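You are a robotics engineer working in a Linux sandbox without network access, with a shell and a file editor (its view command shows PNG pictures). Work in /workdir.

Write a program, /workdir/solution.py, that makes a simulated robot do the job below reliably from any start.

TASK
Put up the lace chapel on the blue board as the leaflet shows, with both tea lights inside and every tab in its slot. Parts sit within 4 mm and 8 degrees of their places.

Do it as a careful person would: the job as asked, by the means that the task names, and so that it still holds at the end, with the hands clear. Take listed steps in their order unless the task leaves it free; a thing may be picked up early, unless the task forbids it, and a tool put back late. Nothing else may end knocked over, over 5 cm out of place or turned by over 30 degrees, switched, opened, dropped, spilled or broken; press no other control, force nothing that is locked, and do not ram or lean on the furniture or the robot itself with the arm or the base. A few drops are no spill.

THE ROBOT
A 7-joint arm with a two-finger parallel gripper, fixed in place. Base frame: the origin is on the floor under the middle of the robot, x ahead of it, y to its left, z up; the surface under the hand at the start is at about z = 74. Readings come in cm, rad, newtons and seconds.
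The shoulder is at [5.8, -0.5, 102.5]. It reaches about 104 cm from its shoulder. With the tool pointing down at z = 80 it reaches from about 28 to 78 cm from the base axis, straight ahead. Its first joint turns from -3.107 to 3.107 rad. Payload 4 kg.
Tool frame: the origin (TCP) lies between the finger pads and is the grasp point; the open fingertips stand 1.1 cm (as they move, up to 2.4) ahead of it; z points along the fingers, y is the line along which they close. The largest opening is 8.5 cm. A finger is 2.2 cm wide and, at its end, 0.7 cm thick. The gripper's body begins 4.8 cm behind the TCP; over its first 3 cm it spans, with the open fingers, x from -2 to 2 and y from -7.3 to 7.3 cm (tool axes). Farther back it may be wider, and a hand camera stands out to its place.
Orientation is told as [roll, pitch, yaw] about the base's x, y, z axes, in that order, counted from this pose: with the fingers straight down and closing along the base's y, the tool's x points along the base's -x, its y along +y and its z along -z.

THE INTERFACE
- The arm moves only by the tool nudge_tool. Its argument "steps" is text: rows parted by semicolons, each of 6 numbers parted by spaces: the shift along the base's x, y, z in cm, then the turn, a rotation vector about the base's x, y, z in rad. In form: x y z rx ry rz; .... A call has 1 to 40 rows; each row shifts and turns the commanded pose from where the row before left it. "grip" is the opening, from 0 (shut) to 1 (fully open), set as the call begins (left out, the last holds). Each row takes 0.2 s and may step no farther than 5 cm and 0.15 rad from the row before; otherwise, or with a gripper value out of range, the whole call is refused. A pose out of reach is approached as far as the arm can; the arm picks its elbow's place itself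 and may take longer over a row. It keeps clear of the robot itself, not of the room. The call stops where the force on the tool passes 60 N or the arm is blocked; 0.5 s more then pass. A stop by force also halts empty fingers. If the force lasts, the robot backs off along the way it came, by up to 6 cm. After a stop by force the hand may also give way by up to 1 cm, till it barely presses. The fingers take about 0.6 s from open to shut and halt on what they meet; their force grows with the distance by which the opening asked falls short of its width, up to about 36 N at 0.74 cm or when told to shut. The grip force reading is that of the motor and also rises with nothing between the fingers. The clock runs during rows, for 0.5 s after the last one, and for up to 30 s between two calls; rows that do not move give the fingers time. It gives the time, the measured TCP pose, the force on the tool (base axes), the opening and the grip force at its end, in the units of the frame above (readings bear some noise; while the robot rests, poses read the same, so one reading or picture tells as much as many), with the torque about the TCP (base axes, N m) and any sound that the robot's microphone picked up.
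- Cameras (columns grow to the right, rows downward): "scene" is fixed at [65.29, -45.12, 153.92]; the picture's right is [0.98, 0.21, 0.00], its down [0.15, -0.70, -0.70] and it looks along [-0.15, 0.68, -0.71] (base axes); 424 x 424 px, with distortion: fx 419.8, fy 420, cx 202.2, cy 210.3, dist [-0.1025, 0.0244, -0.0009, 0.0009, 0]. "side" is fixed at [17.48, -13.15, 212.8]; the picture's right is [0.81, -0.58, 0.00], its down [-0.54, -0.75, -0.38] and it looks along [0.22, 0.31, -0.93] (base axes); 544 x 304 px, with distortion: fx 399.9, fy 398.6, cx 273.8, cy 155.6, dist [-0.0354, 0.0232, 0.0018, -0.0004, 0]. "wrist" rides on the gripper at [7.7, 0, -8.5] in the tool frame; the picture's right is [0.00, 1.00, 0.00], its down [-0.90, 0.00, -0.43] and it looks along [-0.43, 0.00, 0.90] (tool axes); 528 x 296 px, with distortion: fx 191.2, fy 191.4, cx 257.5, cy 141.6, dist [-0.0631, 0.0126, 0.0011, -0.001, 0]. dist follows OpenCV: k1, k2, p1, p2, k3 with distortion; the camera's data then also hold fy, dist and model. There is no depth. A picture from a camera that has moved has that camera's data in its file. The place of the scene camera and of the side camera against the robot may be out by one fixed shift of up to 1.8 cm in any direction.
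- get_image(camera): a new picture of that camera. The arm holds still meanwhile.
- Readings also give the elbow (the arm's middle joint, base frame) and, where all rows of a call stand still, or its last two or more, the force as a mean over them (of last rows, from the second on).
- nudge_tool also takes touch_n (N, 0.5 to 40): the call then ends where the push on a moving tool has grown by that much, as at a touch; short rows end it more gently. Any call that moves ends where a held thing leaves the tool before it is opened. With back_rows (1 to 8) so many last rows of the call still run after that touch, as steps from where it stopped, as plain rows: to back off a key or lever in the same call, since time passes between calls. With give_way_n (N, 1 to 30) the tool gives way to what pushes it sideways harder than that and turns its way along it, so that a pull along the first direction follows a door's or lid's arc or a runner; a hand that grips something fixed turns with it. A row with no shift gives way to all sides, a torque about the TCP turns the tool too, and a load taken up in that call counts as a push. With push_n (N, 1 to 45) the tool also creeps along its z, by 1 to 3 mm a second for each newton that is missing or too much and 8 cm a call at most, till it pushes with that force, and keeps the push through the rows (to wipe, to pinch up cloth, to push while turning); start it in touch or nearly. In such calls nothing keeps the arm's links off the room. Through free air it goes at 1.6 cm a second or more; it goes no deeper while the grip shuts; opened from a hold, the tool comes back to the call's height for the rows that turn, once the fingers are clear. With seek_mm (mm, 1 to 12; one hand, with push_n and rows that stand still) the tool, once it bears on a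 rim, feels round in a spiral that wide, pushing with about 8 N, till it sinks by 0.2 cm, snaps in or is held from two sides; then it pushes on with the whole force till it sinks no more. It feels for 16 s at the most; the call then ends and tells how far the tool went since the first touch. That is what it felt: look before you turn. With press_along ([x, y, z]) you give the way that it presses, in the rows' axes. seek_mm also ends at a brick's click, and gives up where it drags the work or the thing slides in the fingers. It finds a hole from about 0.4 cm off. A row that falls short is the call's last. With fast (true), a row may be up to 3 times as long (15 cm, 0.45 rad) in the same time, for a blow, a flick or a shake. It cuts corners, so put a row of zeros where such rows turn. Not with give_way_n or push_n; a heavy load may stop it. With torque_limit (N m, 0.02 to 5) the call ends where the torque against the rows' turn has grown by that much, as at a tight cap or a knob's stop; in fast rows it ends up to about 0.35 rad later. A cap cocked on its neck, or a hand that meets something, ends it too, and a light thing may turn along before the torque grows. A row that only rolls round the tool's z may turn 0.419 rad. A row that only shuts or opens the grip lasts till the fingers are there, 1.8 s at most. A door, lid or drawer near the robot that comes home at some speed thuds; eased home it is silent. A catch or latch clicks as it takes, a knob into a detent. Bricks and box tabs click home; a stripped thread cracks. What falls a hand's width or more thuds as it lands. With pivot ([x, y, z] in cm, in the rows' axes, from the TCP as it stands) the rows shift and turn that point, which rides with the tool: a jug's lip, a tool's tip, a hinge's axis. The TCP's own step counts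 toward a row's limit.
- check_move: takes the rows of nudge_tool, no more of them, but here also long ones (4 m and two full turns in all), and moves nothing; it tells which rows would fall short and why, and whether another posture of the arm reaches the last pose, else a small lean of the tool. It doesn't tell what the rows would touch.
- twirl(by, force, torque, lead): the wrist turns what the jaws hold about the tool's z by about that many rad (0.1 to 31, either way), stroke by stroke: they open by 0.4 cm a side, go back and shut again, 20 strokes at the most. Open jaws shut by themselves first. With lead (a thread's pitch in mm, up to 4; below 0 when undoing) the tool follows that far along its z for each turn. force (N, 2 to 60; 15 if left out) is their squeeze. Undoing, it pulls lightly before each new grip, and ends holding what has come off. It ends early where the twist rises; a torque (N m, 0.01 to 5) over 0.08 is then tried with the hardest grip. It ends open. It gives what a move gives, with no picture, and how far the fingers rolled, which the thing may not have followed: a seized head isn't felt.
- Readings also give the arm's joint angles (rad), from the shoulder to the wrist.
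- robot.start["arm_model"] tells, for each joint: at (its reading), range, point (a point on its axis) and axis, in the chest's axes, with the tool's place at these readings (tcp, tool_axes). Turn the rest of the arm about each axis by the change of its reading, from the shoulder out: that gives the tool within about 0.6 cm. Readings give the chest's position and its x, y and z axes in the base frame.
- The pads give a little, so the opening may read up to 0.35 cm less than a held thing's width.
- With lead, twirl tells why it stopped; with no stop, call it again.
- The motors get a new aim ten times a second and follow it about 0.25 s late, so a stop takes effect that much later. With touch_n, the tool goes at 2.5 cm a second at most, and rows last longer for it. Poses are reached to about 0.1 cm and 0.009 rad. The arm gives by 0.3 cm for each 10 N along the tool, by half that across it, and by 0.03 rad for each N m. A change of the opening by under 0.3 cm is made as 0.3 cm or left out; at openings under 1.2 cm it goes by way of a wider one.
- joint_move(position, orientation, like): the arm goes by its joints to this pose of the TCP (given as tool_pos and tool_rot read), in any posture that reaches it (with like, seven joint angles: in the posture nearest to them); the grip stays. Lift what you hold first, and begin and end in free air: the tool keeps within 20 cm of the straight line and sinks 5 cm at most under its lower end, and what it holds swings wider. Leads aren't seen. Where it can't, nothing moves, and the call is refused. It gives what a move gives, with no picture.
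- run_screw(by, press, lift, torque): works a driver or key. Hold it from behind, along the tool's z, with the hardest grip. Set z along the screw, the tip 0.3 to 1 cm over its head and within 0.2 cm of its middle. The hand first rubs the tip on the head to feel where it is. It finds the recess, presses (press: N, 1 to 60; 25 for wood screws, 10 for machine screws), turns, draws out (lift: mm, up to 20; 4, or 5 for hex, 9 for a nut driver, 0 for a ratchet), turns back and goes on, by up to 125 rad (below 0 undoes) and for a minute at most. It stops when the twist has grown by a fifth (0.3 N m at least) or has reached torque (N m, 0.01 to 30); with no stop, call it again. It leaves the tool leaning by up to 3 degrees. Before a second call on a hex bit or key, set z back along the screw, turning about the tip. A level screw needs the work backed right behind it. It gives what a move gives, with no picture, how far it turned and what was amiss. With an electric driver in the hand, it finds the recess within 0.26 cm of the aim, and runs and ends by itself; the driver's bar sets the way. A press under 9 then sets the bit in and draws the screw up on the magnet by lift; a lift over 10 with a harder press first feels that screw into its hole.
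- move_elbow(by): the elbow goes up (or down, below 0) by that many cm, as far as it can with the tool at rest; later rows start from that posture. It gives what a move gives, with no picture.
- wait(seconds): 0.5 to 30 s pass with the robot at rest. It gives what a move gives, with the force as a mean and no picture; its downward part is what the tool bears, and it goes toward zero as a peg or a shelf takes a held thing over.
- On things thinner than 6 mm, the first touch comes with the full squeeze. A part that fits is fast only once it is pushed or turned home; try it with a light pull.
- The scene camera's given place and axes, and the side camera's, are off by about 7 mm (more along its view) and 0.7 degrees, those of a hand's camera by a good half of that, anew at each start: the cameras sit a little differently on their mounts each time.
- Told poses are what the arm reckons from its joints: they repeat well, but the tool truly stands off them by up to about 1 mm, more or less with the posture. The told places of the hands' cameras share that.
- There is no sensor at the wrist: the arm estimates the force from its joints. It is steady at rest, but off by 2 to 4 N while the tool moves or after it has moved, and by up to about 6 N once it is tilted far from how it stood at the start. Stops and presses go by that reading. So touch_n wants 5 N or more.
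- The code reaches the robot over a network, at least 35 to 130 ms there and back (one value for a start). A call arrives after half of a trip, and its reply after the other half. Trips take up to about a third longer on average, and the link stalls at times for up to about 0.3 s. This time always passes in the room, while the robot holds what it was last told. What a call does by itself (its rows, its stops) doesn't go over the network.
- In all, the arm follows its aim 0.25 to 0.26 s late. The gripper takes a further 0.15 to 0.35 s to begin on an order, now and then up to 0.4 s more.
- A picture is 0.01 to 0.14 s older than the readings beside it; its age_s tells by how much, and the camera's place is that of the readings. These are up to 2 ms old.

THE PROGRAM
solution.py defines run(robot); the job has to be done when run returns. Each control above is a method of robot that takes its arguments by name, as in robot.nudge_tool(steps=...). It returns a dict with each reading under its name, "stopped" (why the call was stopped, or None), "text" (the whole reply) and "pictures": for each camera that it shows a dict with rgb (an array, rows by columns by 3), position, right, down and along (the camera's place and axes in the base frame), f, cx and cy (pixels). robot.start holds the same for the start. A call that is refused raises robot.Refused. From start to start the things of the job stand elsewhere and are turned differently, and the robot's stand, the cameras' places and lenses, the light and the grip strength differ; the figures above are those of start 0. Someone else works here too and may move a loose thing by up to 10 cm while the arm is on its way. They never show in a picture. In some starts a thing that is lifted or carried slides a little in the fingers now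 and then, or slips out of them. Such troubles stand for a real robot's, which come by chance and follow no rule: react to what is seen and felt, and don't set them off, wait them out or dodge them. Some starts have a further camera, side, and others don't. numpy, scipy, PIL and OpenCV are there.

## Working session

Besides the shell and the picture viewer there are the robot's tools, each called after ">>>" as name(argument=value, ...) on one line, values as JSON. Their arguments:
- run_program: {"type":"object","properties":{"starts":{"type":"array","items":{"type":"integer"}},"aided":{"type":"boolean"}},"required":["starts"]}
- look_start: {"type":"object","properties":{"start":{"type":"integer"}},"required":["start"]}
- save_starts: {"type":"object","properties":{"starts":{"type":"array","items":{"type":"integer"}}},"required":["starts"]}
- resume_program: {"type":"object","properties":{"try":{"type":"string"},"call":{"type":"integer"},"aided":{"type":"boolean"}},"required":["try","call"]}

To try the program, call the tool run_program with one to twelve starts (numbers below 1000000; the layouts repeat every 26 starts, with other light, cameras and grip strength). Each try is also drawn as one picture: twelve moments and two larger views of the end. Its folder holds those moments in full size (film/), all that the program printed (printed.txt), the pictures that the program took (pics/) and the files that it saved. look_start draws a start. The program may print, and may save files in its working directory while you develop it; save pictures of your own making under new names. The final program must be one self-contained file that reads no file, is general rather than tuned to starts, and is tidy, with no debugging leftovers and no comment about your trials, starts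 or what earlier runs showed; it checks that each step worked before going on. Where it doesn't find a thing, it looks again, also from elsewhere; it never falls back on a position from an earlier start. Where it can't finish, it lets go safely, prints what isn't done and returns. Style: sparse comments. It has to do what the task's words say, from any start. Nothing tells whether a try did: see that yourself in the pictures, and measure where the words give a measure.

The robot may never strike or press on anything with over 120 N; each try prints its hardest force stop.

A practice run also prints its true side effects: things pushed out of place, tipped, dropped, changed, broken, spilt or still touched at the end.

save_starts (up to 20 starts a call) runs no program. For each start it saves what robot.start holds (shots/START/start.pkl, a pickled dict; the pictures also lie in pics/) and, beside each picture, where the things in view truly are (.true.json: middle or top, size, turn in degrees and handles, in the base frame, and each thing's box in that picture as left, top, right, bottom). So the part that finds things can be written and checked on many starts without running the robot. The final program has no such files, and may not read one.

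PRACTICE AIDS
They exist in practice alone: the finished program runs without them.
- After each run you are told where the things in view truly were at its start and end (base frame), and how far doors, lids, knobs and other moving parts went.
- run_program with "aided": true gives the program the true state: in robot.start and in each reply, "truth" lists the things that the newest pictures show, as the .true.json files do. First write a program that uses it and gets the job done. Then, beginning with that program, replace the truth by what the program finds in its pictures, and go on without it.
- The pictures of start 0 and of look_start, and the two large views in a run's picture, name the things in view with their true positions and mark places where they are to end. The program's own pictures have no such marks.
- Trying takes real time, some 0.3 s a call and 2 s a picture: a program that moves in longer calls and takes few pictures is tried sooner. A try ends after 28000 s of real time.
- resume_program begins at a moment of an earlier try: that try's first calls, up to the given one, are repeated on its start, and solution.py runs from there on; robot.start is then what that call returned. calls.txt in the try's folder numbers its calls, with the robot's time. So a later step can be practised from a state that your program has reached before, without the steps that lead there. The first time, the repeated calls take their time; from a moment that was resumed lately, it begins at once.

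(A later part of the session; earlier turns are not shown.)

>>> run_program(starts=[2,4,7])

```text
start 2: the program crashed; ended at 44 s after 20 calls; force stops 0; side effects: none; picture: runs/012_start2/film.png
truly, at the start (base frame, cm): blue slotted board middle [61.3, 10.5, 75.1], turned -123.0 degrees; lace fence middle [30.3, 21.8, 76.8], turned -45.0 degrees; lace fence middle [33.0, 24.5, 76.8], turned -45.0 degrees; lace fence middle [35.7, 27.2, 76.8], turned -45.0 degrees; lace fence middle [38.4, 29.9, 76.8], turned -45.0 degrees; tall lace wall middle [41.2, 32.7, 81.1], turned -45.0 degrees; tall lace wall middle [43.9, 35.4, 81.1], turned -45.0 degrees; tall lace wall middle [46.5, 38.1, 81.1], turned -45.0 degrees; tall lace wall middle [49.2, 40.7, 81.1], turned -45.0 degrees; lace fir middle [65.6, -16.3, 79.2], turned -50.0 degrees; lace fir middle [68.5, -13.8, 79.2], turned -50.0 degrees; lace fir middle [71.4, -11.4, 79.2], turned -50.0 degrees; long lace wall middle [74.3, -8.9, 77.9], turned -50.0 degrees; long lace wall middle [77.2, -6.5, 77.9], turned -50.0 degrees; lace gable middle [80.1, -4.0, 79.9], turned -50.0 degrees; lace gable middle [83.0, -1.6, 79.9], turned -50.0 degrees
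truly, at the end (base frame, cm): blue slotted board middle [61.3, 10.5, 75.1], turned -123.0 degrees; lace fence middle [30.3, 21.8, 76.8], turned -45.0 degrees; lace fence middle [33.0, 24.5, 76.8], turned -45.0 degrees; lace fence middle [35.7, 27.2, 76.8], turned -45.0 degrees; lace fence middle [38.4, 29.9, 76.8], turned -45.0 degrees; tall lace wall middle [41.2, 32.7, 81.1], turned -45.0 degrees; tall lace wall middle [43.9, 35.4, 81.1], turned -45.0 degrees; tall lace wall middle [46.5, 38.1, 81.1], turned -45.0 degrees; tall lace wall middle [49.2, 40.7, 81.1], turned -45.0 degrees; lace fir middle [65.6, -16.3, 79.2], turned -50.0 degrees; lace fir middle [68.5, -13.8, 79.2], turned -50.0 degrees; lace fir middle [71.4, -11.4, 79.2], turned -50.0 degrees; long lace wall middle [74.3, -8.9, 77.9], turned -50.0 degrees; long lace wall middle [77.2, -6.5, 77.9], turned -50.0 degrees; lace gable middle [80.1, -4.0, 79.9], turned -50.0 degrees; lace gable middle [83.0, -1.6, 79.9], turned -50.0 degrees
Stopped: a pose was out of reach
Traceback (most recent call last):
  File "solution.py", line 1008, in run
    try: _run(spy)
         ~~~~^^^^^
  File "solution.py", line 983, in run
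    job.finish()
    ~~~~~~~~~~^^
  File "solution.py", line 972, in finish
    self.arm.follow(column(self.arm.aim, TABLE + 34))
    ~~~~~~~~~~~~~~~^^^^^^^^^^^^^^^^^^^^^^^^^^^^^^^^^^
  File "solution.py", line 577, in follow
    raise (Dropped if 'left the tool' in reason else Trouble)(reason.split(';')[0])
<run_path>.Trouble: a pose was out of reach

start 4: the program crashed; ended at 44 s after 20 calls; force stops 0; side effects: none; picture: runs/012_start4/film.png
truly, at the start (base frame, cm): blue slotted board middle [49.7, -22.7, 75.1], turned 177.0 degrees; lace fence middle [32.1, -5.9, 76.8], turned -83.0 degrees; lace fence middle [35.9, -5.5, 76.8], turned -83.0 degrees; lace fence middle [39.7, -5.0, 76.8], turned -83.0 degrees; lace fence middle [43.4, -4.5, 76.8], turned -83.0 degrees; tall lace wall middle [47.3, -4.0, 81.1], turned -83.0 degrees; tall lace wall middle [51.1, -3.5, 81.1], turned -83.0 degrees; tall lace wall middle [54.9, -3.1, 81.1], turned -83.0 degrees; tall lace wall middle [58.6, -2.6, 81.1], turned -83.0 degrees; lace fir middle [35.6, -58.9, 79.2], turned -70.0 degrees; lace fir middle [39.2, -57.6, 79.2], turned -70.0 degrees; lace fir middle [42.7, -56.3, 79.2], turned -70.0 degrees; long lace wall middle [46.3, -55.0, 77.9], turned -70.0 degrees; long lace wall middle [49.9, -53.6, 77.9], turned -70.0 degrees; lace gable middle [53.4, -52.3, 79.9], turned -70.0 degrees; lace gable middle [57.0, -51.0, 79.9], turned -70.0 degrees
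truly, at the end (base frame, cm): blue slotted board middle [49.7, -22.7, 75.1], turned 177.0 degrees; lace fence middle [32.1, -5.9, 76.8], turned -83.0 degrees; lace fence middle [35.9, -5.5, 76.8], turned -83.0 degrees; lace fence middle [39.7, -5.0, 76.8], turned -83.0 degrees; lace fence middle [43.4, -4.5, 76.8], turned -83.0 degrees; tall lace wall middle [47.3, -4.0, 81.1], turned -83.0 degrees; tall lace wall middle [51.1, -3.5, 81.1], turned -83.0 degrees; tall lace wall middle [54.9, -3.1, 81.1], turned -83.0 degrees; tall lace wall middle [58.6, -2.6, 81.1], turned -83.0 degrees; lace fir middle [35.6, -58.9, 79.2], turned -70.0 degrees; lace fir middle [39.2, -57.6, 79.2], turned -70.0 degrees; lace fir middle [42.7, -56.3, 79.2], turned -70.0 degrees; long lace wall middle [46.3, -55.0, 77.9], turned -70.0 degrees; long lace wall middle [49.9, -53.6, 77.9], turned -70.0 degrees; lace gable middle [53.4, -52.3, 79.9], turned -70.0 degrees; lace gable middle [57.0, -51.0, 79.9], turned -70.0 degrees
Stopped: a pose was out of reach
Traceback (most recent call last):
  File "solution.py", line 1008, in run
    try: _run(spy)
         ~~~~^^^^^
  File "solution.py", line 983, in run
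    job.finish()
    ~~~~~~~~~~^^
  File "solution.py", line 972, in finish
    self.arm.follow(column(self.arm.aim, TABLE + 34))
    ~~~~~~~~~~~~~~~^^^^^^^^^^^^^^^^^^^^^^^^^^^^^^^^^^
  File "solution.py", line 577, in follow
    raise (Dropped if 'left the tool' in reason else Trouble)(reason.split(';')[0])
<run_path>.Trouble: a pose was out of reach

start 7: the program crashed; ended at 40 s after 20 calls; force stops 0; side effects: none; picture: runs/012_start7/film.png
truly, at the start (base frame, cm): blue slotted board middle [45.7, 26.4, 75.1], turned -40.0 degrees; lace fence middle [18.8, 32.9, 76.8], turned -45.0 degrees; lace fence middle [21.4, 35.6, 76.8], turned -45.0 degrees; lace fence middle [24.1, 38.3, 76.8], turned -45.0 degrees; lace fence middle [26.8, 41.0, 76.8], turned -45.0 degrees; tall lace wall middle [29.5, 43.8, 81.1], turned -45.0 degrees; tall lace wall middle [32.2, 46.5, 81.1], turned -45.0 degrees; tall lace wall middle [34.9, 49.2, 81.1], turned -45.0 degrees; tall lace wall middle [37.5, 51.9, 81.1], turned -45.0 degrees; lace fir middle [58.0, 2.8, 79.2], turned -53.0 degrees; lace fir middle [61.1, 5.1, 79.2], turned -53.0 degrees; lace fir middle [64.1, 7.4, 79.2], turned -53.0 degrees; long lace wall middle [67.2, 9.6, 77.9], turned -53.0 degrees; long lace wall middle [70.2, 11.9, 77.9], turned -53.0 degrees; lace gable middle [73.3, 14.2, 79.9], turned -53.0 degrees; lace gable middle [76.3, 16.4, 79.9], turned -53.0 degrees
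truly, at the end (base frame, cm): blue slotted board middle [45.7, 26.4, 75.1], turned -40.0 degrees; lace fence middle [18.8, 32.9, 76.8], turned -45.0 degrees; lace fence middle [21.4, 35.6, 76.8], turned -45.0 degrees; lace fence middle [24.1, 38.3, 76.8], turned -45.0 degrees; lace fence middle [26.8, 41.0, 76.8], turned -45.0 degrees; tall lace wall middle [29.5, 43.8, 81.1], turned -45.0 degrees; tall lace wall middle [32.2, 46.5, 81.1], turned -45.0 degrees; tall lace wall middle [34.9, 49.2, 81.1], turned -45.0 degrees; tall lace wall middle [37.5, 51.9, 81.1], turned -45.0 degrees; lace fir middle [58.0, 2.8, 79.2], turned -53.0 degrees; lace fir middle [61.1, 5.1, 79.2], turned -53.0 degrees; lace fir middle [64.1, 7.4, 79.2], turned -53.0 degrees; long lace wall middle [67.2, 9.6, 77.9], turned -53.0 degrees; long lace wall middle [70.2, 11.9, 77.9], turned -53.0 degrees; lace gable middle [73.3, 14.2, 79.9], turned -53.0 degrees; lace gable middle [76.3, 16.4, 79.9], turned -53.0 degrees
Stopped: a pose was out of reach
Traceback (most recent call last):
  File "solution.py", line 1008, in run
    try: _run(spy)
         ~~~~^^^^^
  File "solution.py", line 983, in run
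    job.finish()
    ~~~~~~~~~~^^
  File "solution.py", line 972, in finish
    self.arm.follow(column(self.arm.aim, TABLE + 34))
    ~~~~~~~~~~~~~~~^^^^^^^^^^^^^^^^^^^^^^^^^^^^^^^^^^
  File "solution.py", line 577, in follow
    raise (Dropped if 'left the tool' in reason else Trouble)(reason.split(';')[0])
<run_path>.Trouble: a pose was out of reach
```

```bash
cd /workdir && ls && ls runs | tail -20 && wc -l src/*.py && cat src/10_model.py
```

```text
ba.py
body.py
dev.py
ed.py
lib.py
mont.py
pics
runs
shots
solution.py
src
start0
t1.py
t2.py
v
xlib.py
002_start1
004_start22
005_start7
006_start7
007_start7
008_start7
009_start7
010_start0
010_start2
010_start3
010_start4
011_start7
012_start2
012_start4
012_start7
  284 src/10_model.py
  249 src/20_vision.py
   67 src/30_arm.py
  383 src/40_job.py
   10 src/85_debug.py
   16 src/90_wrap.py
 1009 total
"""Puts up the lace chapel in the leaflet's order, guided by the wrist camera and by touch. Lengths are in cm."""
from functools import lru_cache
from itertools import product

import cv2
import numpy as np
from numpy.linalg import inv, norm
from scipy import ndimage
from scipy.optimize import least_squares
from scipy.spatial import ConvexHull
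from scipy.spatial.transform import Rotation

PI = np.pi
X, Y, Z = np.eye(3)
TABLE = 74.0
DECK = 1.8  # height of the board and the racks
TAB = 1.2
THICK = 0.25

# Right half of each panel's outline as (x, z), from the foot of the tab upward.
PANELS = {
    'fence': [(2.15, 0), (2.15, TAB), (2.9, TAB), (2.9, 4.25)],
    'tall wall': [(1.7, 0), (1.7, TAB), (2.5, TAB), (2.5, 13)],
    'long wall': [(4.3, 0), (4.3, TAB), (5.2, TAB), (5.2, 6.6)],
    'gable': [(2.5, 0), (2.5, TAB), (3.3, TAB), (3.3, 7.2), (0.05, 10.45)],
    'fir': [(1, 0), (1, TAB), (2.3, TAB), (1.27, 4.05), (1.87, 4.05), (0.85, 6.9), (1.35, 6.9), (0.3, 9.2)],
}
HEIGHT = {**{kind: half[-1][1] for kind, half in PANELS.items()}, 'tea light': 3, 'roof': 6.55, 'spire': 9.9}
PLATES = {'board': (16, 8.5), 'narrow rack': (14.8, 4), 'wide rack': (12.9, 6)}
# What each plate takes where: kind, x, y, quarter turns.
SEATS = {
    'board': [('tea light', -6.8, 2.8, 0), ('tea light', 3.9, 2.8, 0),
              ('long wall', 3.9, 6.4, 0), ('long wall', 3.9, -0.8, 2), ('gable', -1.6, 2.8, 1), ('gable', 9.4, 2.8, 3),
              ('tall wall', -6.8, 5.6, 0), ('tall wall', -9.6, 2.8, 1), ('tall wall', -6.8, 0, 2),
              ('tall wall', -4, 2.8, 3), ('spire', -6.8, 2.8, 0), ('roof', 3.9, 2.8, 0),
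              *[('fence', x, -6.2, 2) for x in (-12, -5.6, 5.6, 12)],
              ('fir', -13.4, 4.5, 0), ('fir', 13.4, 5.5, 0), ('fir', 13.4, -0.5, 2)],
    'narrow rack': [(kind, 3.8 * (i - 3.5), 0, 1) for i, kind in enumerate(['fence'] * 4 + ['tall wall'] * 4)],
    'wide rack': [(kind, 3.8 * (i - 3), 0, 1) for i, kind in enumerate(['fir'] * 3 + ['long wall'] * 2 + ['gable'] * 2)],
}
SEAT_HEIGHT = {'tea light': DECK, 'roof': 6.55, 'spire': 12.8}
STEPS = [('tea light',), ('long wall', 'gable'), ('tall wall',), ('spire', 'roof'), ('fence',), ('fir',)]


class Trouble(Exception):
    pass


class Dropped(Trouble):
    pass


def shift(v):
    T = np.eye(4)
    T[:3, 3] = v
    return T


def turn(v):
    T = np.eye(4)
    T[:3, :3] = Rotation.from_rotvec(v).as_matrix()
    return T


def flat(x, y, yaw, z=0.0):
    return shift([x, y, z]) @ turn(yaw * Z)


def carry(T, points):
    return np.asarray(points, float) @ T[:3, :3].T + T[:3, 3]


def unit(v):
    return v / (norm(v, axis=-1, keepdims=True) + 1e-12)


def wrap(angle):
    return (angle + PI) % (2 * PI) - PI


def gap(A, B):
    """Shift and rotation vector, in the base's axes, that lead from pose A to pose B."""
    return np.r_[B[:3, 3] - A[:3, 3], Rotation.from_matrix(B[:3, :3] @ A[:3, :3].T).as_rotvec()]


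def moved(T, step):
    T = T.copy()
    T[:3, :3] = Rotation.from_rotvec(step[3:]).as_matrix() @ T[:3, :3]
    T[:3, 3] += step[:3]
    return T


def raised(T, by):
    return shift(by * Z) @ T


def dotted(corners, spacing, closed=True, trim=0.0):
    """Points along a chain of straight edges, and the direction of the edge at each."""
    corners = np.asarray(corners, float)
    points, tangents = [], []
    for a, b in zip(corners, np.roll(corners, -1, 0) if closed else corners[1:]):
        length = norm(b - a) - 2 * trim
        if length > 0:
            count = int(np.ceil(length / spacing)) + 1
            points += [a + unit(b - a) * (trim + s) for s in np.linspace(0, length, count)]
            tangents += [unit(b - a)] * count
    return np.reshape(points, (-1, 3)), np.reshape(tangents, (-1, 3))


def rectangle(x, y, z):
    return np.array([(x, -y, z), (x, y, z), (-x, y, z), (-x, -y, z)], float)


def circle(radius, z, count=16):
    a = np.arange(count) * 2 * PI / count
    return np.c_[radius * np.cos(a), radius * np.sin(a), np.full(count, z)]


def outline(kind):
    half = PANELS[kind]
    return np.array([(x, 0, z) for x, z in half] + [(-x, 0, z) for x, z in half[::-1]], float)


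def on_leaflet(points):
    """From the plane of the sheet, about its middle, to the frame of its stand; it leans back toward +y."""
    return carry(shift([0, 7.2, 15.5]) @ turn(np.radians(61) * X), points)


@lru_cache(None)
def pieces(kind):
    """The convex pieces of a red part."""
    if kind == 'spire':
        return [np.r_[rectangle(3.6, 3.6, 0.1), rectangle(0.25, 0.25, 6.9)]]
    slopes = [np.array([(6.4, 0, 4.9), (6.4, y, 0.15), (-6.4, y, 0.15), (-6.4, 0, 4.9)]) for y in (-4.75, 4.75)]
    return slopes + [np.array([(5, 0, 4.9), (5, 0, 6.55), (-5, 0, 6.55), (-5, 0, 4.9)])]


@lru_cache(None)
def cloud(kind):
    """Points on a thing's surface, to keep the hand away from."""
    if kind in PANELS:
        rim = dotted(outline(kind), 0.4)[0]
        return np.concatenate([rim, rim[::2] * [0.66, 1, 1], rim[::2] * [0.33, 1, 1], rim[::2] * [0, 1, 1]])
    if kind in PLATES:
        x, y = PLATES[kind]
        loops = [rectangle(x - d, y - d, DECK) for d in np.arange(0, y, 1.5)] + [rectangle(x, y, 0.6)]
        return np.concatenate([dotted(loop, 1)[0] for loop in loops])
    if kind == 'leaflet':
        loops = [rectangle(20.5, 12.5 * s, 28.5 * (1 - s)) + (14.4 - 3.3 * s) * Y for s in np.linspace(0.01, 1, 20)]
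        return np.concatenate([dotted(loop, 1.5)[0] for loop in loops])
    if kind == 'tea light':
        return np.r_[circle(1.8, 0), circle(1.8, 1.8), [3 * Z]]
    if kind == 'roof':
        loops = [rectangle(6.4, 4.9 - z, z) for z in np.arange(0.1, 4.9, 0.6)] + [pieces(kind)[2]]
    else:
        loops = [rectangle(*[max(3.6 - z / 2, 0.7)] * 2, z) for z in np.linspace(0, 9.9, 12)]
    return np.concatenate([dotted(loop, 0.6)[0] for loop in loops])


class Thing:
    """A part, a plate or a seat; its pose is told against a base, on which it rides, or else against the room."""

    def __init__(self, kind, local, base=None):
        self.kind, self.local, self.base = kind, local, base
        self.seats = [Thing(k, flat(x, y, quarters * PI / 2, SEAT_HEIGHT.get(k, DECK - TAB)), self)
                      for k, x, y, quarters in SEATS.get(kind, [])]

    @property
    def pose(self):
        return self.base.pose @ self.local if self.base else self.local

    @property
    def root(self):
        return self.base.root if self.base else self


# ---------------------------------------------------------------- the hand and the arm

SHOULDER = np.array([6.0, 0.0, 102.48])
UPPER_ARM, FOREARM, WRIST = 42.08, 31.43, 30.95
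DOWN = turn(PI * Y)
CAMERA = np.array([7.63, -0.1, -8.42])


def tip_length(opening):
    return np.sqrt(5.75 ** 2 - (opening / 2 - 0.56) ** 2) - 3.33


def solid(*levels):
    """Corners of a convex body, from (z, least x, most x, least y, most y) at each of its levels."""
    return np.array([(x, y, z) for z, x0, x1, y0, y1 in levels for x in (x0, x1) for y in (y0, y1)], float)


def finger_solids(opening):
    h, tip = opening / 2, tip_length(opening)
    swing = np.arccos((h - 0.56) / 5.75) - 0.991
    y, z = 3.06 + 3.17 * np.cos(swing), 3.17 * np.sin(swing) - 8.37
    return [solid((tip, -1.1, 1.1, h, h + 0.7), (tip - 1, -1.1, 1.1, h, h + 0.7)),
            solid((tip - 0.6, -1.1, 1.1, h, h + 1.25), (tip - 4.2, -1.1, 1.1, h, h + 1.45)),
            solid((tip - 4, -1.35, 1.35, h, h + 1.5), (tip - 6.2, -1.95, 1.95, 0.7 * h, 0.7 * h + 1.8),
                  (-8.7, -1.95, 1.95, 0, 2)),
            solid((tip - 4.4, -0.7, 0.7, h, h + 2.8), (z + 0.3, -0.7, 0.7, 0, y + 0.75),
                  (z - 0.8, -0.7, 0.7, 0, y + 0.75))]


@lru_cache(None)
def hand_field(opening):
    """Distance to the hand on a grid in the tool's frame, for y >= 0."""
    barrel = np.r_[circle(3.9, -10.7), circle(4.3, -36)]
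    bodies = finger_solids(opening) + [
        barrel, solid((-4.9, -1.5, 1.5, -2.2, 2.2), (-8.8, -2.6, 2.6, -4.4, 4.4), (-10.7, -3, 3, -3.9, 3.9)),
        solid((-8.7, -5.6, 0, -1.8, 1.8), (-12.5, -5.6, 0, -1.8, 1.8)),
        solid((-8.5, 7, 10, -2.2, 2.2), (-13, 3, 10.4, -2.2, 2.2)),
        solid((-14.4, 0, 8.5, -5, 5), (-17.7, 0, 8.5, -5, 5))]
    origin, cell = np.array([-10, 0, -36]), 0.2
    free = np.ones((126, 60, 216), bool)
    for body in bodies:
        low = np.maximum(0, (body.min(0) - origin) // cell).astype(int)
        high = ((body.max(0) - origin) // cell + 2).astype(int)
        index = np.mgrid[tuple(map(slice, low, high))].reshape(3, -1).T
        planes = ConvexHull(body).equations
        inside = ((origin + cell * index) @ planes[:, :3].T + planes[:, 3]).max(1) < cell / 2
        free[tuple(index[inside].T)] = False
    field = ndimage.distance_transform_edt(free, cell) - ndimage.distance_transform_edt(~free, cell)
    return np.minimum(field, 4).astype(np.float32), origin, cell


def clearance(poses, opening, points):
    """The hand's distance, up to 4, from the nearest of the points at each pose."""
    field, origin, cell = hand_field(opening)
    poses = np.reshape(poses, (-1, 4, 4)).astype(np.float32)
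    local = (points.astype(np.float32) - poses[:, None, :3, 3]) @ poses[:, :3, :3]
    local[..., 1] = abs(local[..., 1])
    index = np.rint((local - origin) / cell).astype(np.int32)
    inside = ((index >= 0) & (index < field.shape)).all(-1)
    distances = np.full(inside.shape, 4, np.float32)
    distances[inside] = field[tuple(index[inside].T)]
    return distances.min(1, initial=4)


def joints(T):
    """Joint angles with the elbow up, and the distance from shoulder to wrist, for one pose or many."""
    wrist = T[..., :3, 3] - WRIST * T[..., :3, 2] - SHOULDER
    span = np.clip(norm(wrist, axis=-1), 12, UPPER_ARM + FOREARM - 0.01)
    base = np.arctan2(wrist[..., 1], wrist[..., 0])
    elbow = PI - np.arccos((UPPER_ARM ** 2 + FOREARM ** 2 - span ** 2) / (2 * UPPER_ARM * FOREARM))
    lift = (np.arctan2(norm(wrist[..., :2], axis=-1), wrist[..., 2])
            - np.arccos((UPPER_ARM ** 2 + span ** 2 - FOREARM ** 2) / (2 * UPPER_ARM * span)))
    R = Rotation.from_euler('ZY', np.stack([base, lift + elbow], -1)).inv().as_matrix() @ T[..., :3, :3]
    hand = (np.arctan2(R[..., 1, 2], R[..., 0, 2]), np.arccos(np.clip(R[..., 2, 2], -1, 1)),
            np.arctan2(-R[..., 2, 1], R[..., 2, 0]))
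    return np.array([base, lift, elbow, *hand]), norm(wrist, axis=-1)


def tool_at(q):
    return (shift(SHOULDER) @ turn(q[0] * Z) @ turn(q[1] * Y) @ shift(UPPER_ARM * Z) @ turn(q[2] * Y)
            @ shift(FOREARM * Z) @ turn(q[3] * Z) @ turn(q[4] * Y) @ turn((q[5] + PI) * Z) @ shift(WRIST * Z))


def strain(T):
    """Above 0 where a pose lies at the edge of what the arm can take."""
    q, span = joints(T)
    return np.max([span - 72.3, 26 - span, 20 * (q[4] - 1.95), 20 * (0.25 - q[4]), 10 * (abs(q[3]) - 1.9),
                   np.minimum(span - 66, 10 * (abs(q[5]) - 2.85))], 0)


def column(T, top):
    """Poses from T up to a height, drawn back along the fingers' plane where they would be out of reach."""
    inward = unit((SHOULDER - T[:3, 3] + WRIST * T[:3, 2]) * [1, 1, 0])
    back = unit(np.cross(T[:3, 1], Z))
    back = back * np.sign(back @ inward) if abs(back @ inward) > 0.45 else inward
    path = [T]
    for z in np.linspace(T[2, 3], top, max(0, int(np.ceil((top - T[2, 3]) / 2))) + 1)[1:]:
        options = np.array([shift(back * d + (z - path[-1][2, 3]) * Z) @ path[-1] for d in np.arange(0, 5, 0.25)])
        path.append(options[np.maximum(strain(options), 0).argmin()])
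    return path


def swing(A, B, spin):
    """Poses between two others, evenly spaced in the joints; `spin` is the last joint's reading at the first."""
    start, end = joints(A)[0], joints(B)[0]
    start[5] = spin + wrap(start[5] - spin)
    count = int(max(norm(gap(A, B)[:3]) / 3, abs(end - start).max() / 0.11)) + 2
    return [tool_at(q) for q in np.linspace(start, end, count)[1:-1]]
```

```bash
cd /workdir && cat src/20_vision.py src/30_arm.py
```

```text
# ---------------------------------------------------------------- seeing

def ramp(value, low, high):
    return np.clip((value - low) / (high - low), 0, 1)


def balanced(rgb):
    """The picture, scaled so that the commonest grey reads 1."""
    pixels = cv2.blur(rgb, (5, 5))[::3, ::3].reshape(-1, 3)
    pixels = pixels[pixels.mean(1) >= min(55, pixels.mean())]
    tints, tint, level = pixels / (pixels.mean(1, keepdims=True) + 1e-3), np.ones(3), pixels.mean() + 1
    for radius in (0.14, 0.1, 0.07, 0.05):
        near = norm(tints - tint, axis=1) < radius
        if near.sum() > 200:
            tint, level = np.median(tints[near], 0), np.median(pixels[near].mean(1))
    return (rgb / tint / level).astype(np.float32)


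class View:
    def __init__(self, picture, opening, mount):
        self.lens = picture
        self.told = shift(picture['position'])
        axes = np.array([picture['right'], picture['down'], picture['along']], float).T
        self.told[:3, :3] = Rotation.from_matrix(axes).as_matrix()
        self.pose = self.told @ mount
        r, g, b = np.moveaxis(balanced(np.asarray(picture['rgb'], np.float32)), -1, 0)
        total = r + g + b + 0.1
        light, warm, rosy = total / 3, (r - b) / total, (r - g) / total
        yellow = ramp(warm, 0.07, 0.11) * ramp(rosy, 0.01, 0.03) * ramp(rosy, 0.2, 0.15)
        plain = ramp(abs(rosy), 0.05, 0.035) * ramp(warm, -0.06, -0.04)
        self.layers = {
            'r': r, 'b': b, 'light': light,
            'blue': ramp(warm, -0.05, -0.09), 'red': ramp(rosy - 2 * abs(g - b) / total, 0.04, 0.25),
            'green': ramp(rosy, -0.06, -0.12) * ramp((g - b) / total, 0.04, 0.1),
            'yellow': yellow, 'gold': yellow * ramp(warm, 0.21, 0.27),
            'pale': plain * ramp(warm, 0.13, 0.1) * ramp(light, 1.15, 1.55),
            'grey': plain * ramp(warm, 0.06, 0.03) * ramp(light, 1.45, 1.2) * ramp(light, 0.35, 0.5)}
        self.layers['red'] = cv2.morphologyEx(self.layers['red'], cv2.MORPH_CLOSE, np.ones((5, 5), np.uint8))
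        tool = self.told @ turn(-PI / 2 * Z) @ turn(0.445 * Y) @ shift(-CAMERA)
        fingers = [carry(tool, body * [1, side, 1]) for body in finger_solids(opening) for side in (1, -1)]
        self.hidden = cv2.dilate(self.draw(fingers), np.ones((9, 9), np.uint8)) > 0

    def project(self, points):
        local = (points - self.pose[:3, 3]) @ self.pose[:3, :3]
        x, y = np.moveaxis(np.clip(local[..., :2] / np.maximum(local[..., 2:], 1e-3), -3, 3), -1, 0)
        lens = self.lens
        k1, k2, p1, p2, k3 = lens.get('dist', [0] * 5)
        rr = x * x + y * y
        gain = 1 + rr * (k1 + rr * (k2 + rr * k3))
        return np.stack([(x * gain + 2 * p1 * x * y + p2 * (rr + 2 * x * x)) * lens['f'] + lens['cx'],
                         (y * gain + p1 * (rr + 2 * y * y) + 2 * p2 * x * y) * lens.get('fy', lens['f']) + lens['cy']], -1)

    def draw(self, bodies):
        mask = np.zeros(self.layers['light'].shape, np.uint8)
        for body in bodies:
            cv2.fillConvexPoly(mask, cv2.convexHull(np.rint(self.project(body) * 8).astype(np.int32)), 1, shift=3)
        return mask

    def read(self, layer, points):
        """A layer's values where these points show; nan outside the picture and behind the fingers."""
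        uv = self.project(points)
        image = np.where(self.hidden, np.nan, self.layers[layer]) if isinstance(layer, str) else layer.astype(float)
        return ndimage.map_coordinates(image, [uv[..., 1], uv[..., 0]], order=1, cval=np.nan)


@lru_cache(None)
def template(kind):
    """Groups of (layer, weight, points) that tell how a thing looks."""
    if kind in PLATES:
        x, y = PLATES[kind]
        colour = 'blue' if kind == 'board' else 'yellow'
        ring = [dotted(rectangle(x + d, y + d, DECK), 2.5)[0] for d in (-0.6, -2.5, 1.2)]
        groups = [(colour, 0.7, ring[0]), (colour, 0.3, ring[1]), (colour, -0.7, ring[2])]
        for name, layer, z in (('fence', 'gold', 3.2), ('fir', 'green', 4.5)):
            spots = [(sx, d, z) for k, sx, _, _ in SEATS[kind] if k == name and kind != 'board' for d in (-0.7, 0.7)]
            if spots:
                groups += [(layer, 0.3, np.array(spots)), (layer, -0.3, np.array(spots) * [-1, 1, 1])]
        return groups
    if kind == 'leaflet':
        def frame(x, y):
            return on_leaflet(np.array([(a * x, b * y, 0) for a, b in product(np.linspace(-1, 1, 9), repeat=2)
                                        if max(abs(a), abs(b)) == 1]))
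        return [('pale', 1, frame(19.8, 14.2)), ('pale', -0.7, frame(22, 16.4))]
    if kind == 'tea light':
        return [('pale', 0.7, circle(1.25, 1.8, 8)), ('pale', -0.7, circle(2.9, 1.8, 12)),
                ('grey', 0.3, circle(3.2, 1.8, 12))]
    if kind == 'roof':
        inner = np.r_[dotted(rectangle(5.9, 4.3, 0.6), 3)[0], dotted(rectangle(5.9, 0.9, 4), 4)[0]]
        outer = np.r_[dotted(rectangle(7.3, 5.6, 0.6), 3)[0], rectangle(7.3, 3, 4)]
    else:
        inner = np.r_[dotted(rectangle(2.9, 2.9, 0.6), 2)[0], rectangle(1.2, 1.2, 4)]
        outer = np.r_[dotted(rectangle(4.2, 4.2, 0.6), 2)[0], dotted(rectangle(3.3, 3.3, 4), 3.3)[0]]
    return [('red', 1, inner), ('red', -0.8, outer)]


def search(views, groups, centre, span, cell, yaws, z=TABLE):
    """Matches a template all over a square; gives the best score, its yaw and the place of every cell."""
    pad = int(max(norm(points[:, :2], axis=1).max() for _, _, points in groups) / cell) + 2
    n = int(span / cell)
    grid = np.stack(np.meshgrid(*[np.arange(-n - pad, n + pad + 1) * cell] * 2, [0.0], indexing='ij'), -1)[:, :, 0]
    grid = grid + [centre[0], centre[1], z]

    @lru_cache(None)
    def plane(layer, height):
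        values = np.array([view.read(layer, grid + height * Z) for view in views])
        mean = (np.nansum(values, 0) + 0.003) / (np.isfinite(values).sum(0) + 0.01)
        return mean.astype(np.float32)

    scores = np.zeros((len(yaws), 2 * n + 1, 2 * n + 1), np.float32)
    for score, yaw in zip(scores, yaws):
        for layer, weight, points in groups:
            cells = np.rint(carry(turn(yaw * Z), points)[:, :2] / cell).astype(int) + pad
            score += weight / len(points) * sum(plane(layer, round(height, 1))[i:i + 2 * n + 1, j:j + 2 * n + 1]
                                                for (i, j), height in zip(cells, points[:, 2]))
    return scores.max(0), np.asarray(yaws)[scores.argmax(0)], grid[pad:-pad, pad:-pad]


def detect(views, kind, centre, span, count=1, z=TABLE):
    """The best few (score, pose) of a kind of thing in a square."""
    period = {'tea light': 0.01, 'spire': PI / 2, 'roof': PI, 'board': PI}.get(kind, 2 * PI)
    cell = 0.5 if kind in ('tea light', 'spire') else 1
    scores, yaws, grid = search(views, template(kind), centre, span, cell, np.arange(0, period, 0.07), z)
    found = []
    for _ in range(count):
        best = np.unravel_index(scores.argmax(), scores.shape)
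        scores[norm(grid - grid[best], axis=-1) < (30 if kind == 'leaflet' else 3)] = -1
        fine, yaw, place = search(views, template(kind), grid[best], 1.5, cell / 3,
                                  yaws[best] + np.linspace(-0.06, 0.06, 7), z)
        best = np.unravel_index(fine.argmax(), fine.shape)
        found.append((float(fine[best]), flat(*place[best][:2], yaw[best], z)))
    return sorted(found, key=lambda item: -item[0])


class Marks:
    """Points of a thing's edges, and the rays along which one view saw them."""

    def __init__(self, view, points, tangents, seen, good, weight=1.0):
        self.view, self.points, self.tangents = view, points[good], tangents[good]
        self.rays = unit(carry(inv(view.pose), seen[good]))
        self.weights = np.full(good.sum(), weight)

    def misfit(self, T, camera=None):
        camera = inv(T) @ (self.view.pose if camera is None else camera)
        normals = unit(np.cross(self.rays @ camera[:3, :3].T, self.tangents))
        return ((self.points - camera[:3, 3]) * normals).sum(1)


def profiles(view, layer, points, tangents, across, offsets, length=0.3):
    grid = (points[:, None, None] + across[:, None, None] * offsets[:, None, None]
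            + tangents[:, None, None] * np.linspace(-length, length, 5)[:, None])
    return view.read(layer, grid).mean(-1)


def edge_marks(view, T, points, tangents, across, reach, layer, gate, weight=1.0):
    """Finds where a layer falls most steeply on the way out across each edge point."""
    spots, along, across = carry(T, points), tangents @ T[:3, :3].T, across @ T[:3, :3].T
    offsets = np.arange(-reach - 0.3, reach + 0.31, 0.04)
    values = profiles(view, layer, spots, along, across, offsets, 0.2)
    whole = np.isfinite(values).all(1)
    values = np.nan_to_num(values)
    fall = -ndimage.gaussian_filter1d(values, 1.5, order=1, mode='nearest')
    rows, k = np.arange(len(points)), fall[:, 7:-7].argmax(1) + 7
    before, peak, after = fall[rows, k - 1], fall[rows, k], fall[rows, k + 1]
    offset = offsets[k] + 0.02 * np.clip((after - before) / (2 * peak - before - after + 1e-9), -1, 1)
    seen = spots + across * offset[:, None]
    good = (whole & (peak >= np.maximum(before, after)) & (values[rows, k + 6] < 0.85 * values[rows, k - 6])
            & (view.read(gate, seen - 0.35 * across) > 0.5))
    return Marks(view, points, tangents, seen, good, weight)


def slot_marks(view, T, seats, reach, layer='b', gate='blue'):
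    """Finds the middle lines of a plate's empty slots."""
    lines = [dotted(carry(seat.local, [(side * PANELS[seat.kind][0][0], 0, TAB) for side in (-1, 1)]), 0.6, False, 0.5)
             for seat in seats]
    points, tangents = map(np.concatenate, zip(*lines))
    spots, along = carry(T, points), tangents @ T[:3, :3].T
    across = np.cross(along, Z)
    offsets = np.linspace(-reach - 0.3, reach + 0.3, 45)
    values = profiles(view, layer, spots, along, across, offsets)
    dark = np.nan_to_num(1 - values / (np.linspace(values[:, :3].mean(1), values[:, -3:].mean(1), 45).T + 1e-6))
    depth = dark.max(1)
    weights = np.clip(dark - 0.3 * depth[:, None], 1e-9, None)
    seen = spots + across * (weights @ offsets / weights.sum(1))[:, None]
    sides = profiles(view, gate, spots, along, across, offsets[[0, -1]])
    return Marks(view, points, tangents, seen, np.isfinite(values).all(1) & (depth > 0.25) & (sides > 0.5).all(1))


def silhouette_marks(view, T, kind, reach):
    bodies = pieces(kind)
    hulls = [body[cv2.convexHull(view.project(carry(T, body)).astype(np.float32), returnPoints=False)[:, 0]]
             for body in bodies]
    points, tangents = map(np.concatenate, zip(*[dotted(hull, 0.6, trim=0.4) for hull in hulls]))
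    across = unit(np.cross(tangents, points - (inv(T) @ view.pose)[:3, 3]))
    rim = view.read(view.draw([carry(T, body) for body in bodies]), carry(T, points + 0.3 * across)) < 0.5
    return edge_marks(view, T, points[rim], tangents[rim], across[rim], reach, 'red', 'red')


def find_marks(view, kind, T, reach, slots=()):
    if kind in ('roof', 'spire'):
        return [silhouette_marks(view, T, kind, reach)]
    if kind == 'tea light':
        outward = circle(1, 0, 32)
        return [edge_marks(view, T, circle(1.8, 1.8, 32), np.cross(Z, outward), outward, reach, 'r', 'light')]
    points, tangents = dotted(rectangle(*PLATES[kind], DECK), 0.7, trim=0.6)
    colours = ('b', 'blue') if kind == 'board' else ('r', 'yellow')
    marks = [edge_marks(view, T, points, tangents, np.cross(tangents, Z), reach, *colours, 0.3)]
    return marks + ([slot_marks(view, T, slots, min(reach, 0.6), *colours)] if slots else [])


def refine(views, kind, T, slots=(), focus=None, reaches=(0.9, 0.5, 0.25)):
    """Fits a thing's place and yaw to its edges; also gives how many edge points agree, in its least sure direction."""
    for reach in reaches:
        marks = [m for view in views for m in find_marks(view, kind, T, reach, slots)]
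        weights = np.concatenate([m.weights if focus is None else m.weights / (1 + norm(m.points - focus, axis=1) / 4)
                                  for m in marks])

        def misfit(x):
            return np.concatenate([m.misfit(T @ flat(*x)) for m in marks])

        x = np.zeros(3)
        for scale in np.geomspace(reach, reach / 4, 6):
            error = misfit(x)
            trust = weights / np.sqrt(1 + (error / scale) ** 4)
            slope = np.array([(misfit(x + 1e-4 * e) - error) / 1e-4 * trust for e in np.eye(3)])
            x -= np.linalg.solve(slope @ slope.T + np.diag([1e-3, 1e-3, 1]), slope @ (error * trust))
            x[2] *= kind != 'tea light'
        agree = np.concatenate([m.tangents for m in marks])[abs(misfit(x)) < 0.15, :2]
        T = T @ flat(*x)
    return T, np.linalg.eigvalsh(agree.T @ agree)[0]


def calibrate(views, T, slots):
    """Fits the camera's error on its mount, and the board's pose, to views of the board's slots."""
    x = np.zeros(9)

    def mount(x):
        return shift(x[3:6]) @ turn(x[6:])

    for reach in (0.3, 0.25):
        marks = []
        for view in views:
            view.pose = view.told @ mount(x)
            marks.append(slot_marks(view, refine([view], 'board', T @ flat(*x[:3]), slots)[0], slots, reach))
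        fit = least_squares(lambda x: np.concatenate([m.misfit(T @ flat(*x[:3]), m.view.told @ mount(x)) for m in marks]
                                                     + [x[3:6] / 20, x[6:] * 2]), x, loss='soft_l1', f_scale=0.03)
        x = fit.x
    return mount(x), T @ flat(*x[:3]), np.median(abs(fit.fun))


# ---------------------------------------------------------------- moving

class Arm:
    def __init__(self, robot):
        self.robot, self.mount = robot, np.eye(4)
        self.take(robot.start)
        self.aim = self.pose

    def take(self, reply):
        self.pose = shift(reply['tool_pos']) @ turn(Rotation.from_euler('xyz', reply['tool_rot']).as_rotvec()) @ DOWN
        self.force, self.opening = np.array(reply['force'], float), reply['grip_width']
        self.angles = reply['joint angles']

    def look(self):
        return View(self.robot.get_image(camera='wrist')['pictures']['wrist'], self.opening, self.mount)

    def unwind(self, T):
        """Goes to a pose by the joints, so that the elbow ends up."""
        orientation = Rotation.from_matrix((T @ DOWN)[:3, :3]).as_euler('xyz')
        self.take(self.robot.joint_move(position=T[:3, 3].tolist(), orientation=orientation.tolist(),
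                                        like=np.insert(joints(T)[0], 2, 0).tolist()))
        self.aim = self.pose

    def follow(self, path, pace=4.5, opening=None, touch=None, free=True):
        """Moves through the poses, by at most `pace` a row; tells whether a touch ended the move."""
        rows = []
        for A, B in zip([self.aim] + path, path):
            step = gap(A, B)
            count = max(1, int(np.ceil(max(norm(step[:3]) / pace, norm(step[3:]) / 0.14))))
            rows += [step / count] * count
        options = {} if opening is None else {'grip': opening / 8.5}
        if touch:
            options['touch_n'] = touch
        for chunk in np.array_split(rows, (len(rows) + 39) // 40):
            reply = self.robot.nudge_tool(steps='; '.join(' '.join(f'{v:.5f}' for v in row) for row in chunk), **options)
            self.take(reply)
            reason = reply['stopped'] or ('out of reach' in reply['text'] and 'a pose was out of reach')
            if reason:
                self.aim = self.pose
                if 'as was asked' in reason:
                    return True
                raise (Dropped if 'left the tool' in reason else Trouble)(reason.split(';')[0])
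        error = gap(path[-1], self.pose)
        self.aim = moved(path[-1], error * (0 if not free else 1 if norm(error[:3]) > 0.5 else 0.2))
        return False

    def grip(self, opening):
        self.follow([self.aim] * 3, opening=opening, free=False)

    def steer(self, goal, point):
        """The aim that brings a point of the tool over its place at `goal`, allowing for the arm's present error."""
        error = carry(self.aim, point) - carry(self.pose, point)
        return shift(np.clip(error, -0.12, 0.12) * [0.8, 0.8, 0]) @ goal

    def press(self, goal, point, beyond=0.35):
        """Sinks in small steps till something bears the tool; gives the height that is left over the goal."""
        rest, height = self.force[2], self.aim[2, 3] - goal[2, 3]
        while height > -beyond:
            height -= 0.2
            self.follow([self.steer(raised(goal, height), point)], free=False)
            lag, push = self.pose[2, 3] - self.aim[2, 3], self.force[2] - rest
            trace('   h %.2f lag %.2f push %.1f err' % (height, lag, push), np.round((carry(self.pose, point) - carry(goal, point)) @ goal[:3, :3], 2)[:2])
            if push > 8 or (push > 3 and lag > 0.2):
                break
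        return self.pose[2, 3] - goal[2, 3]
```

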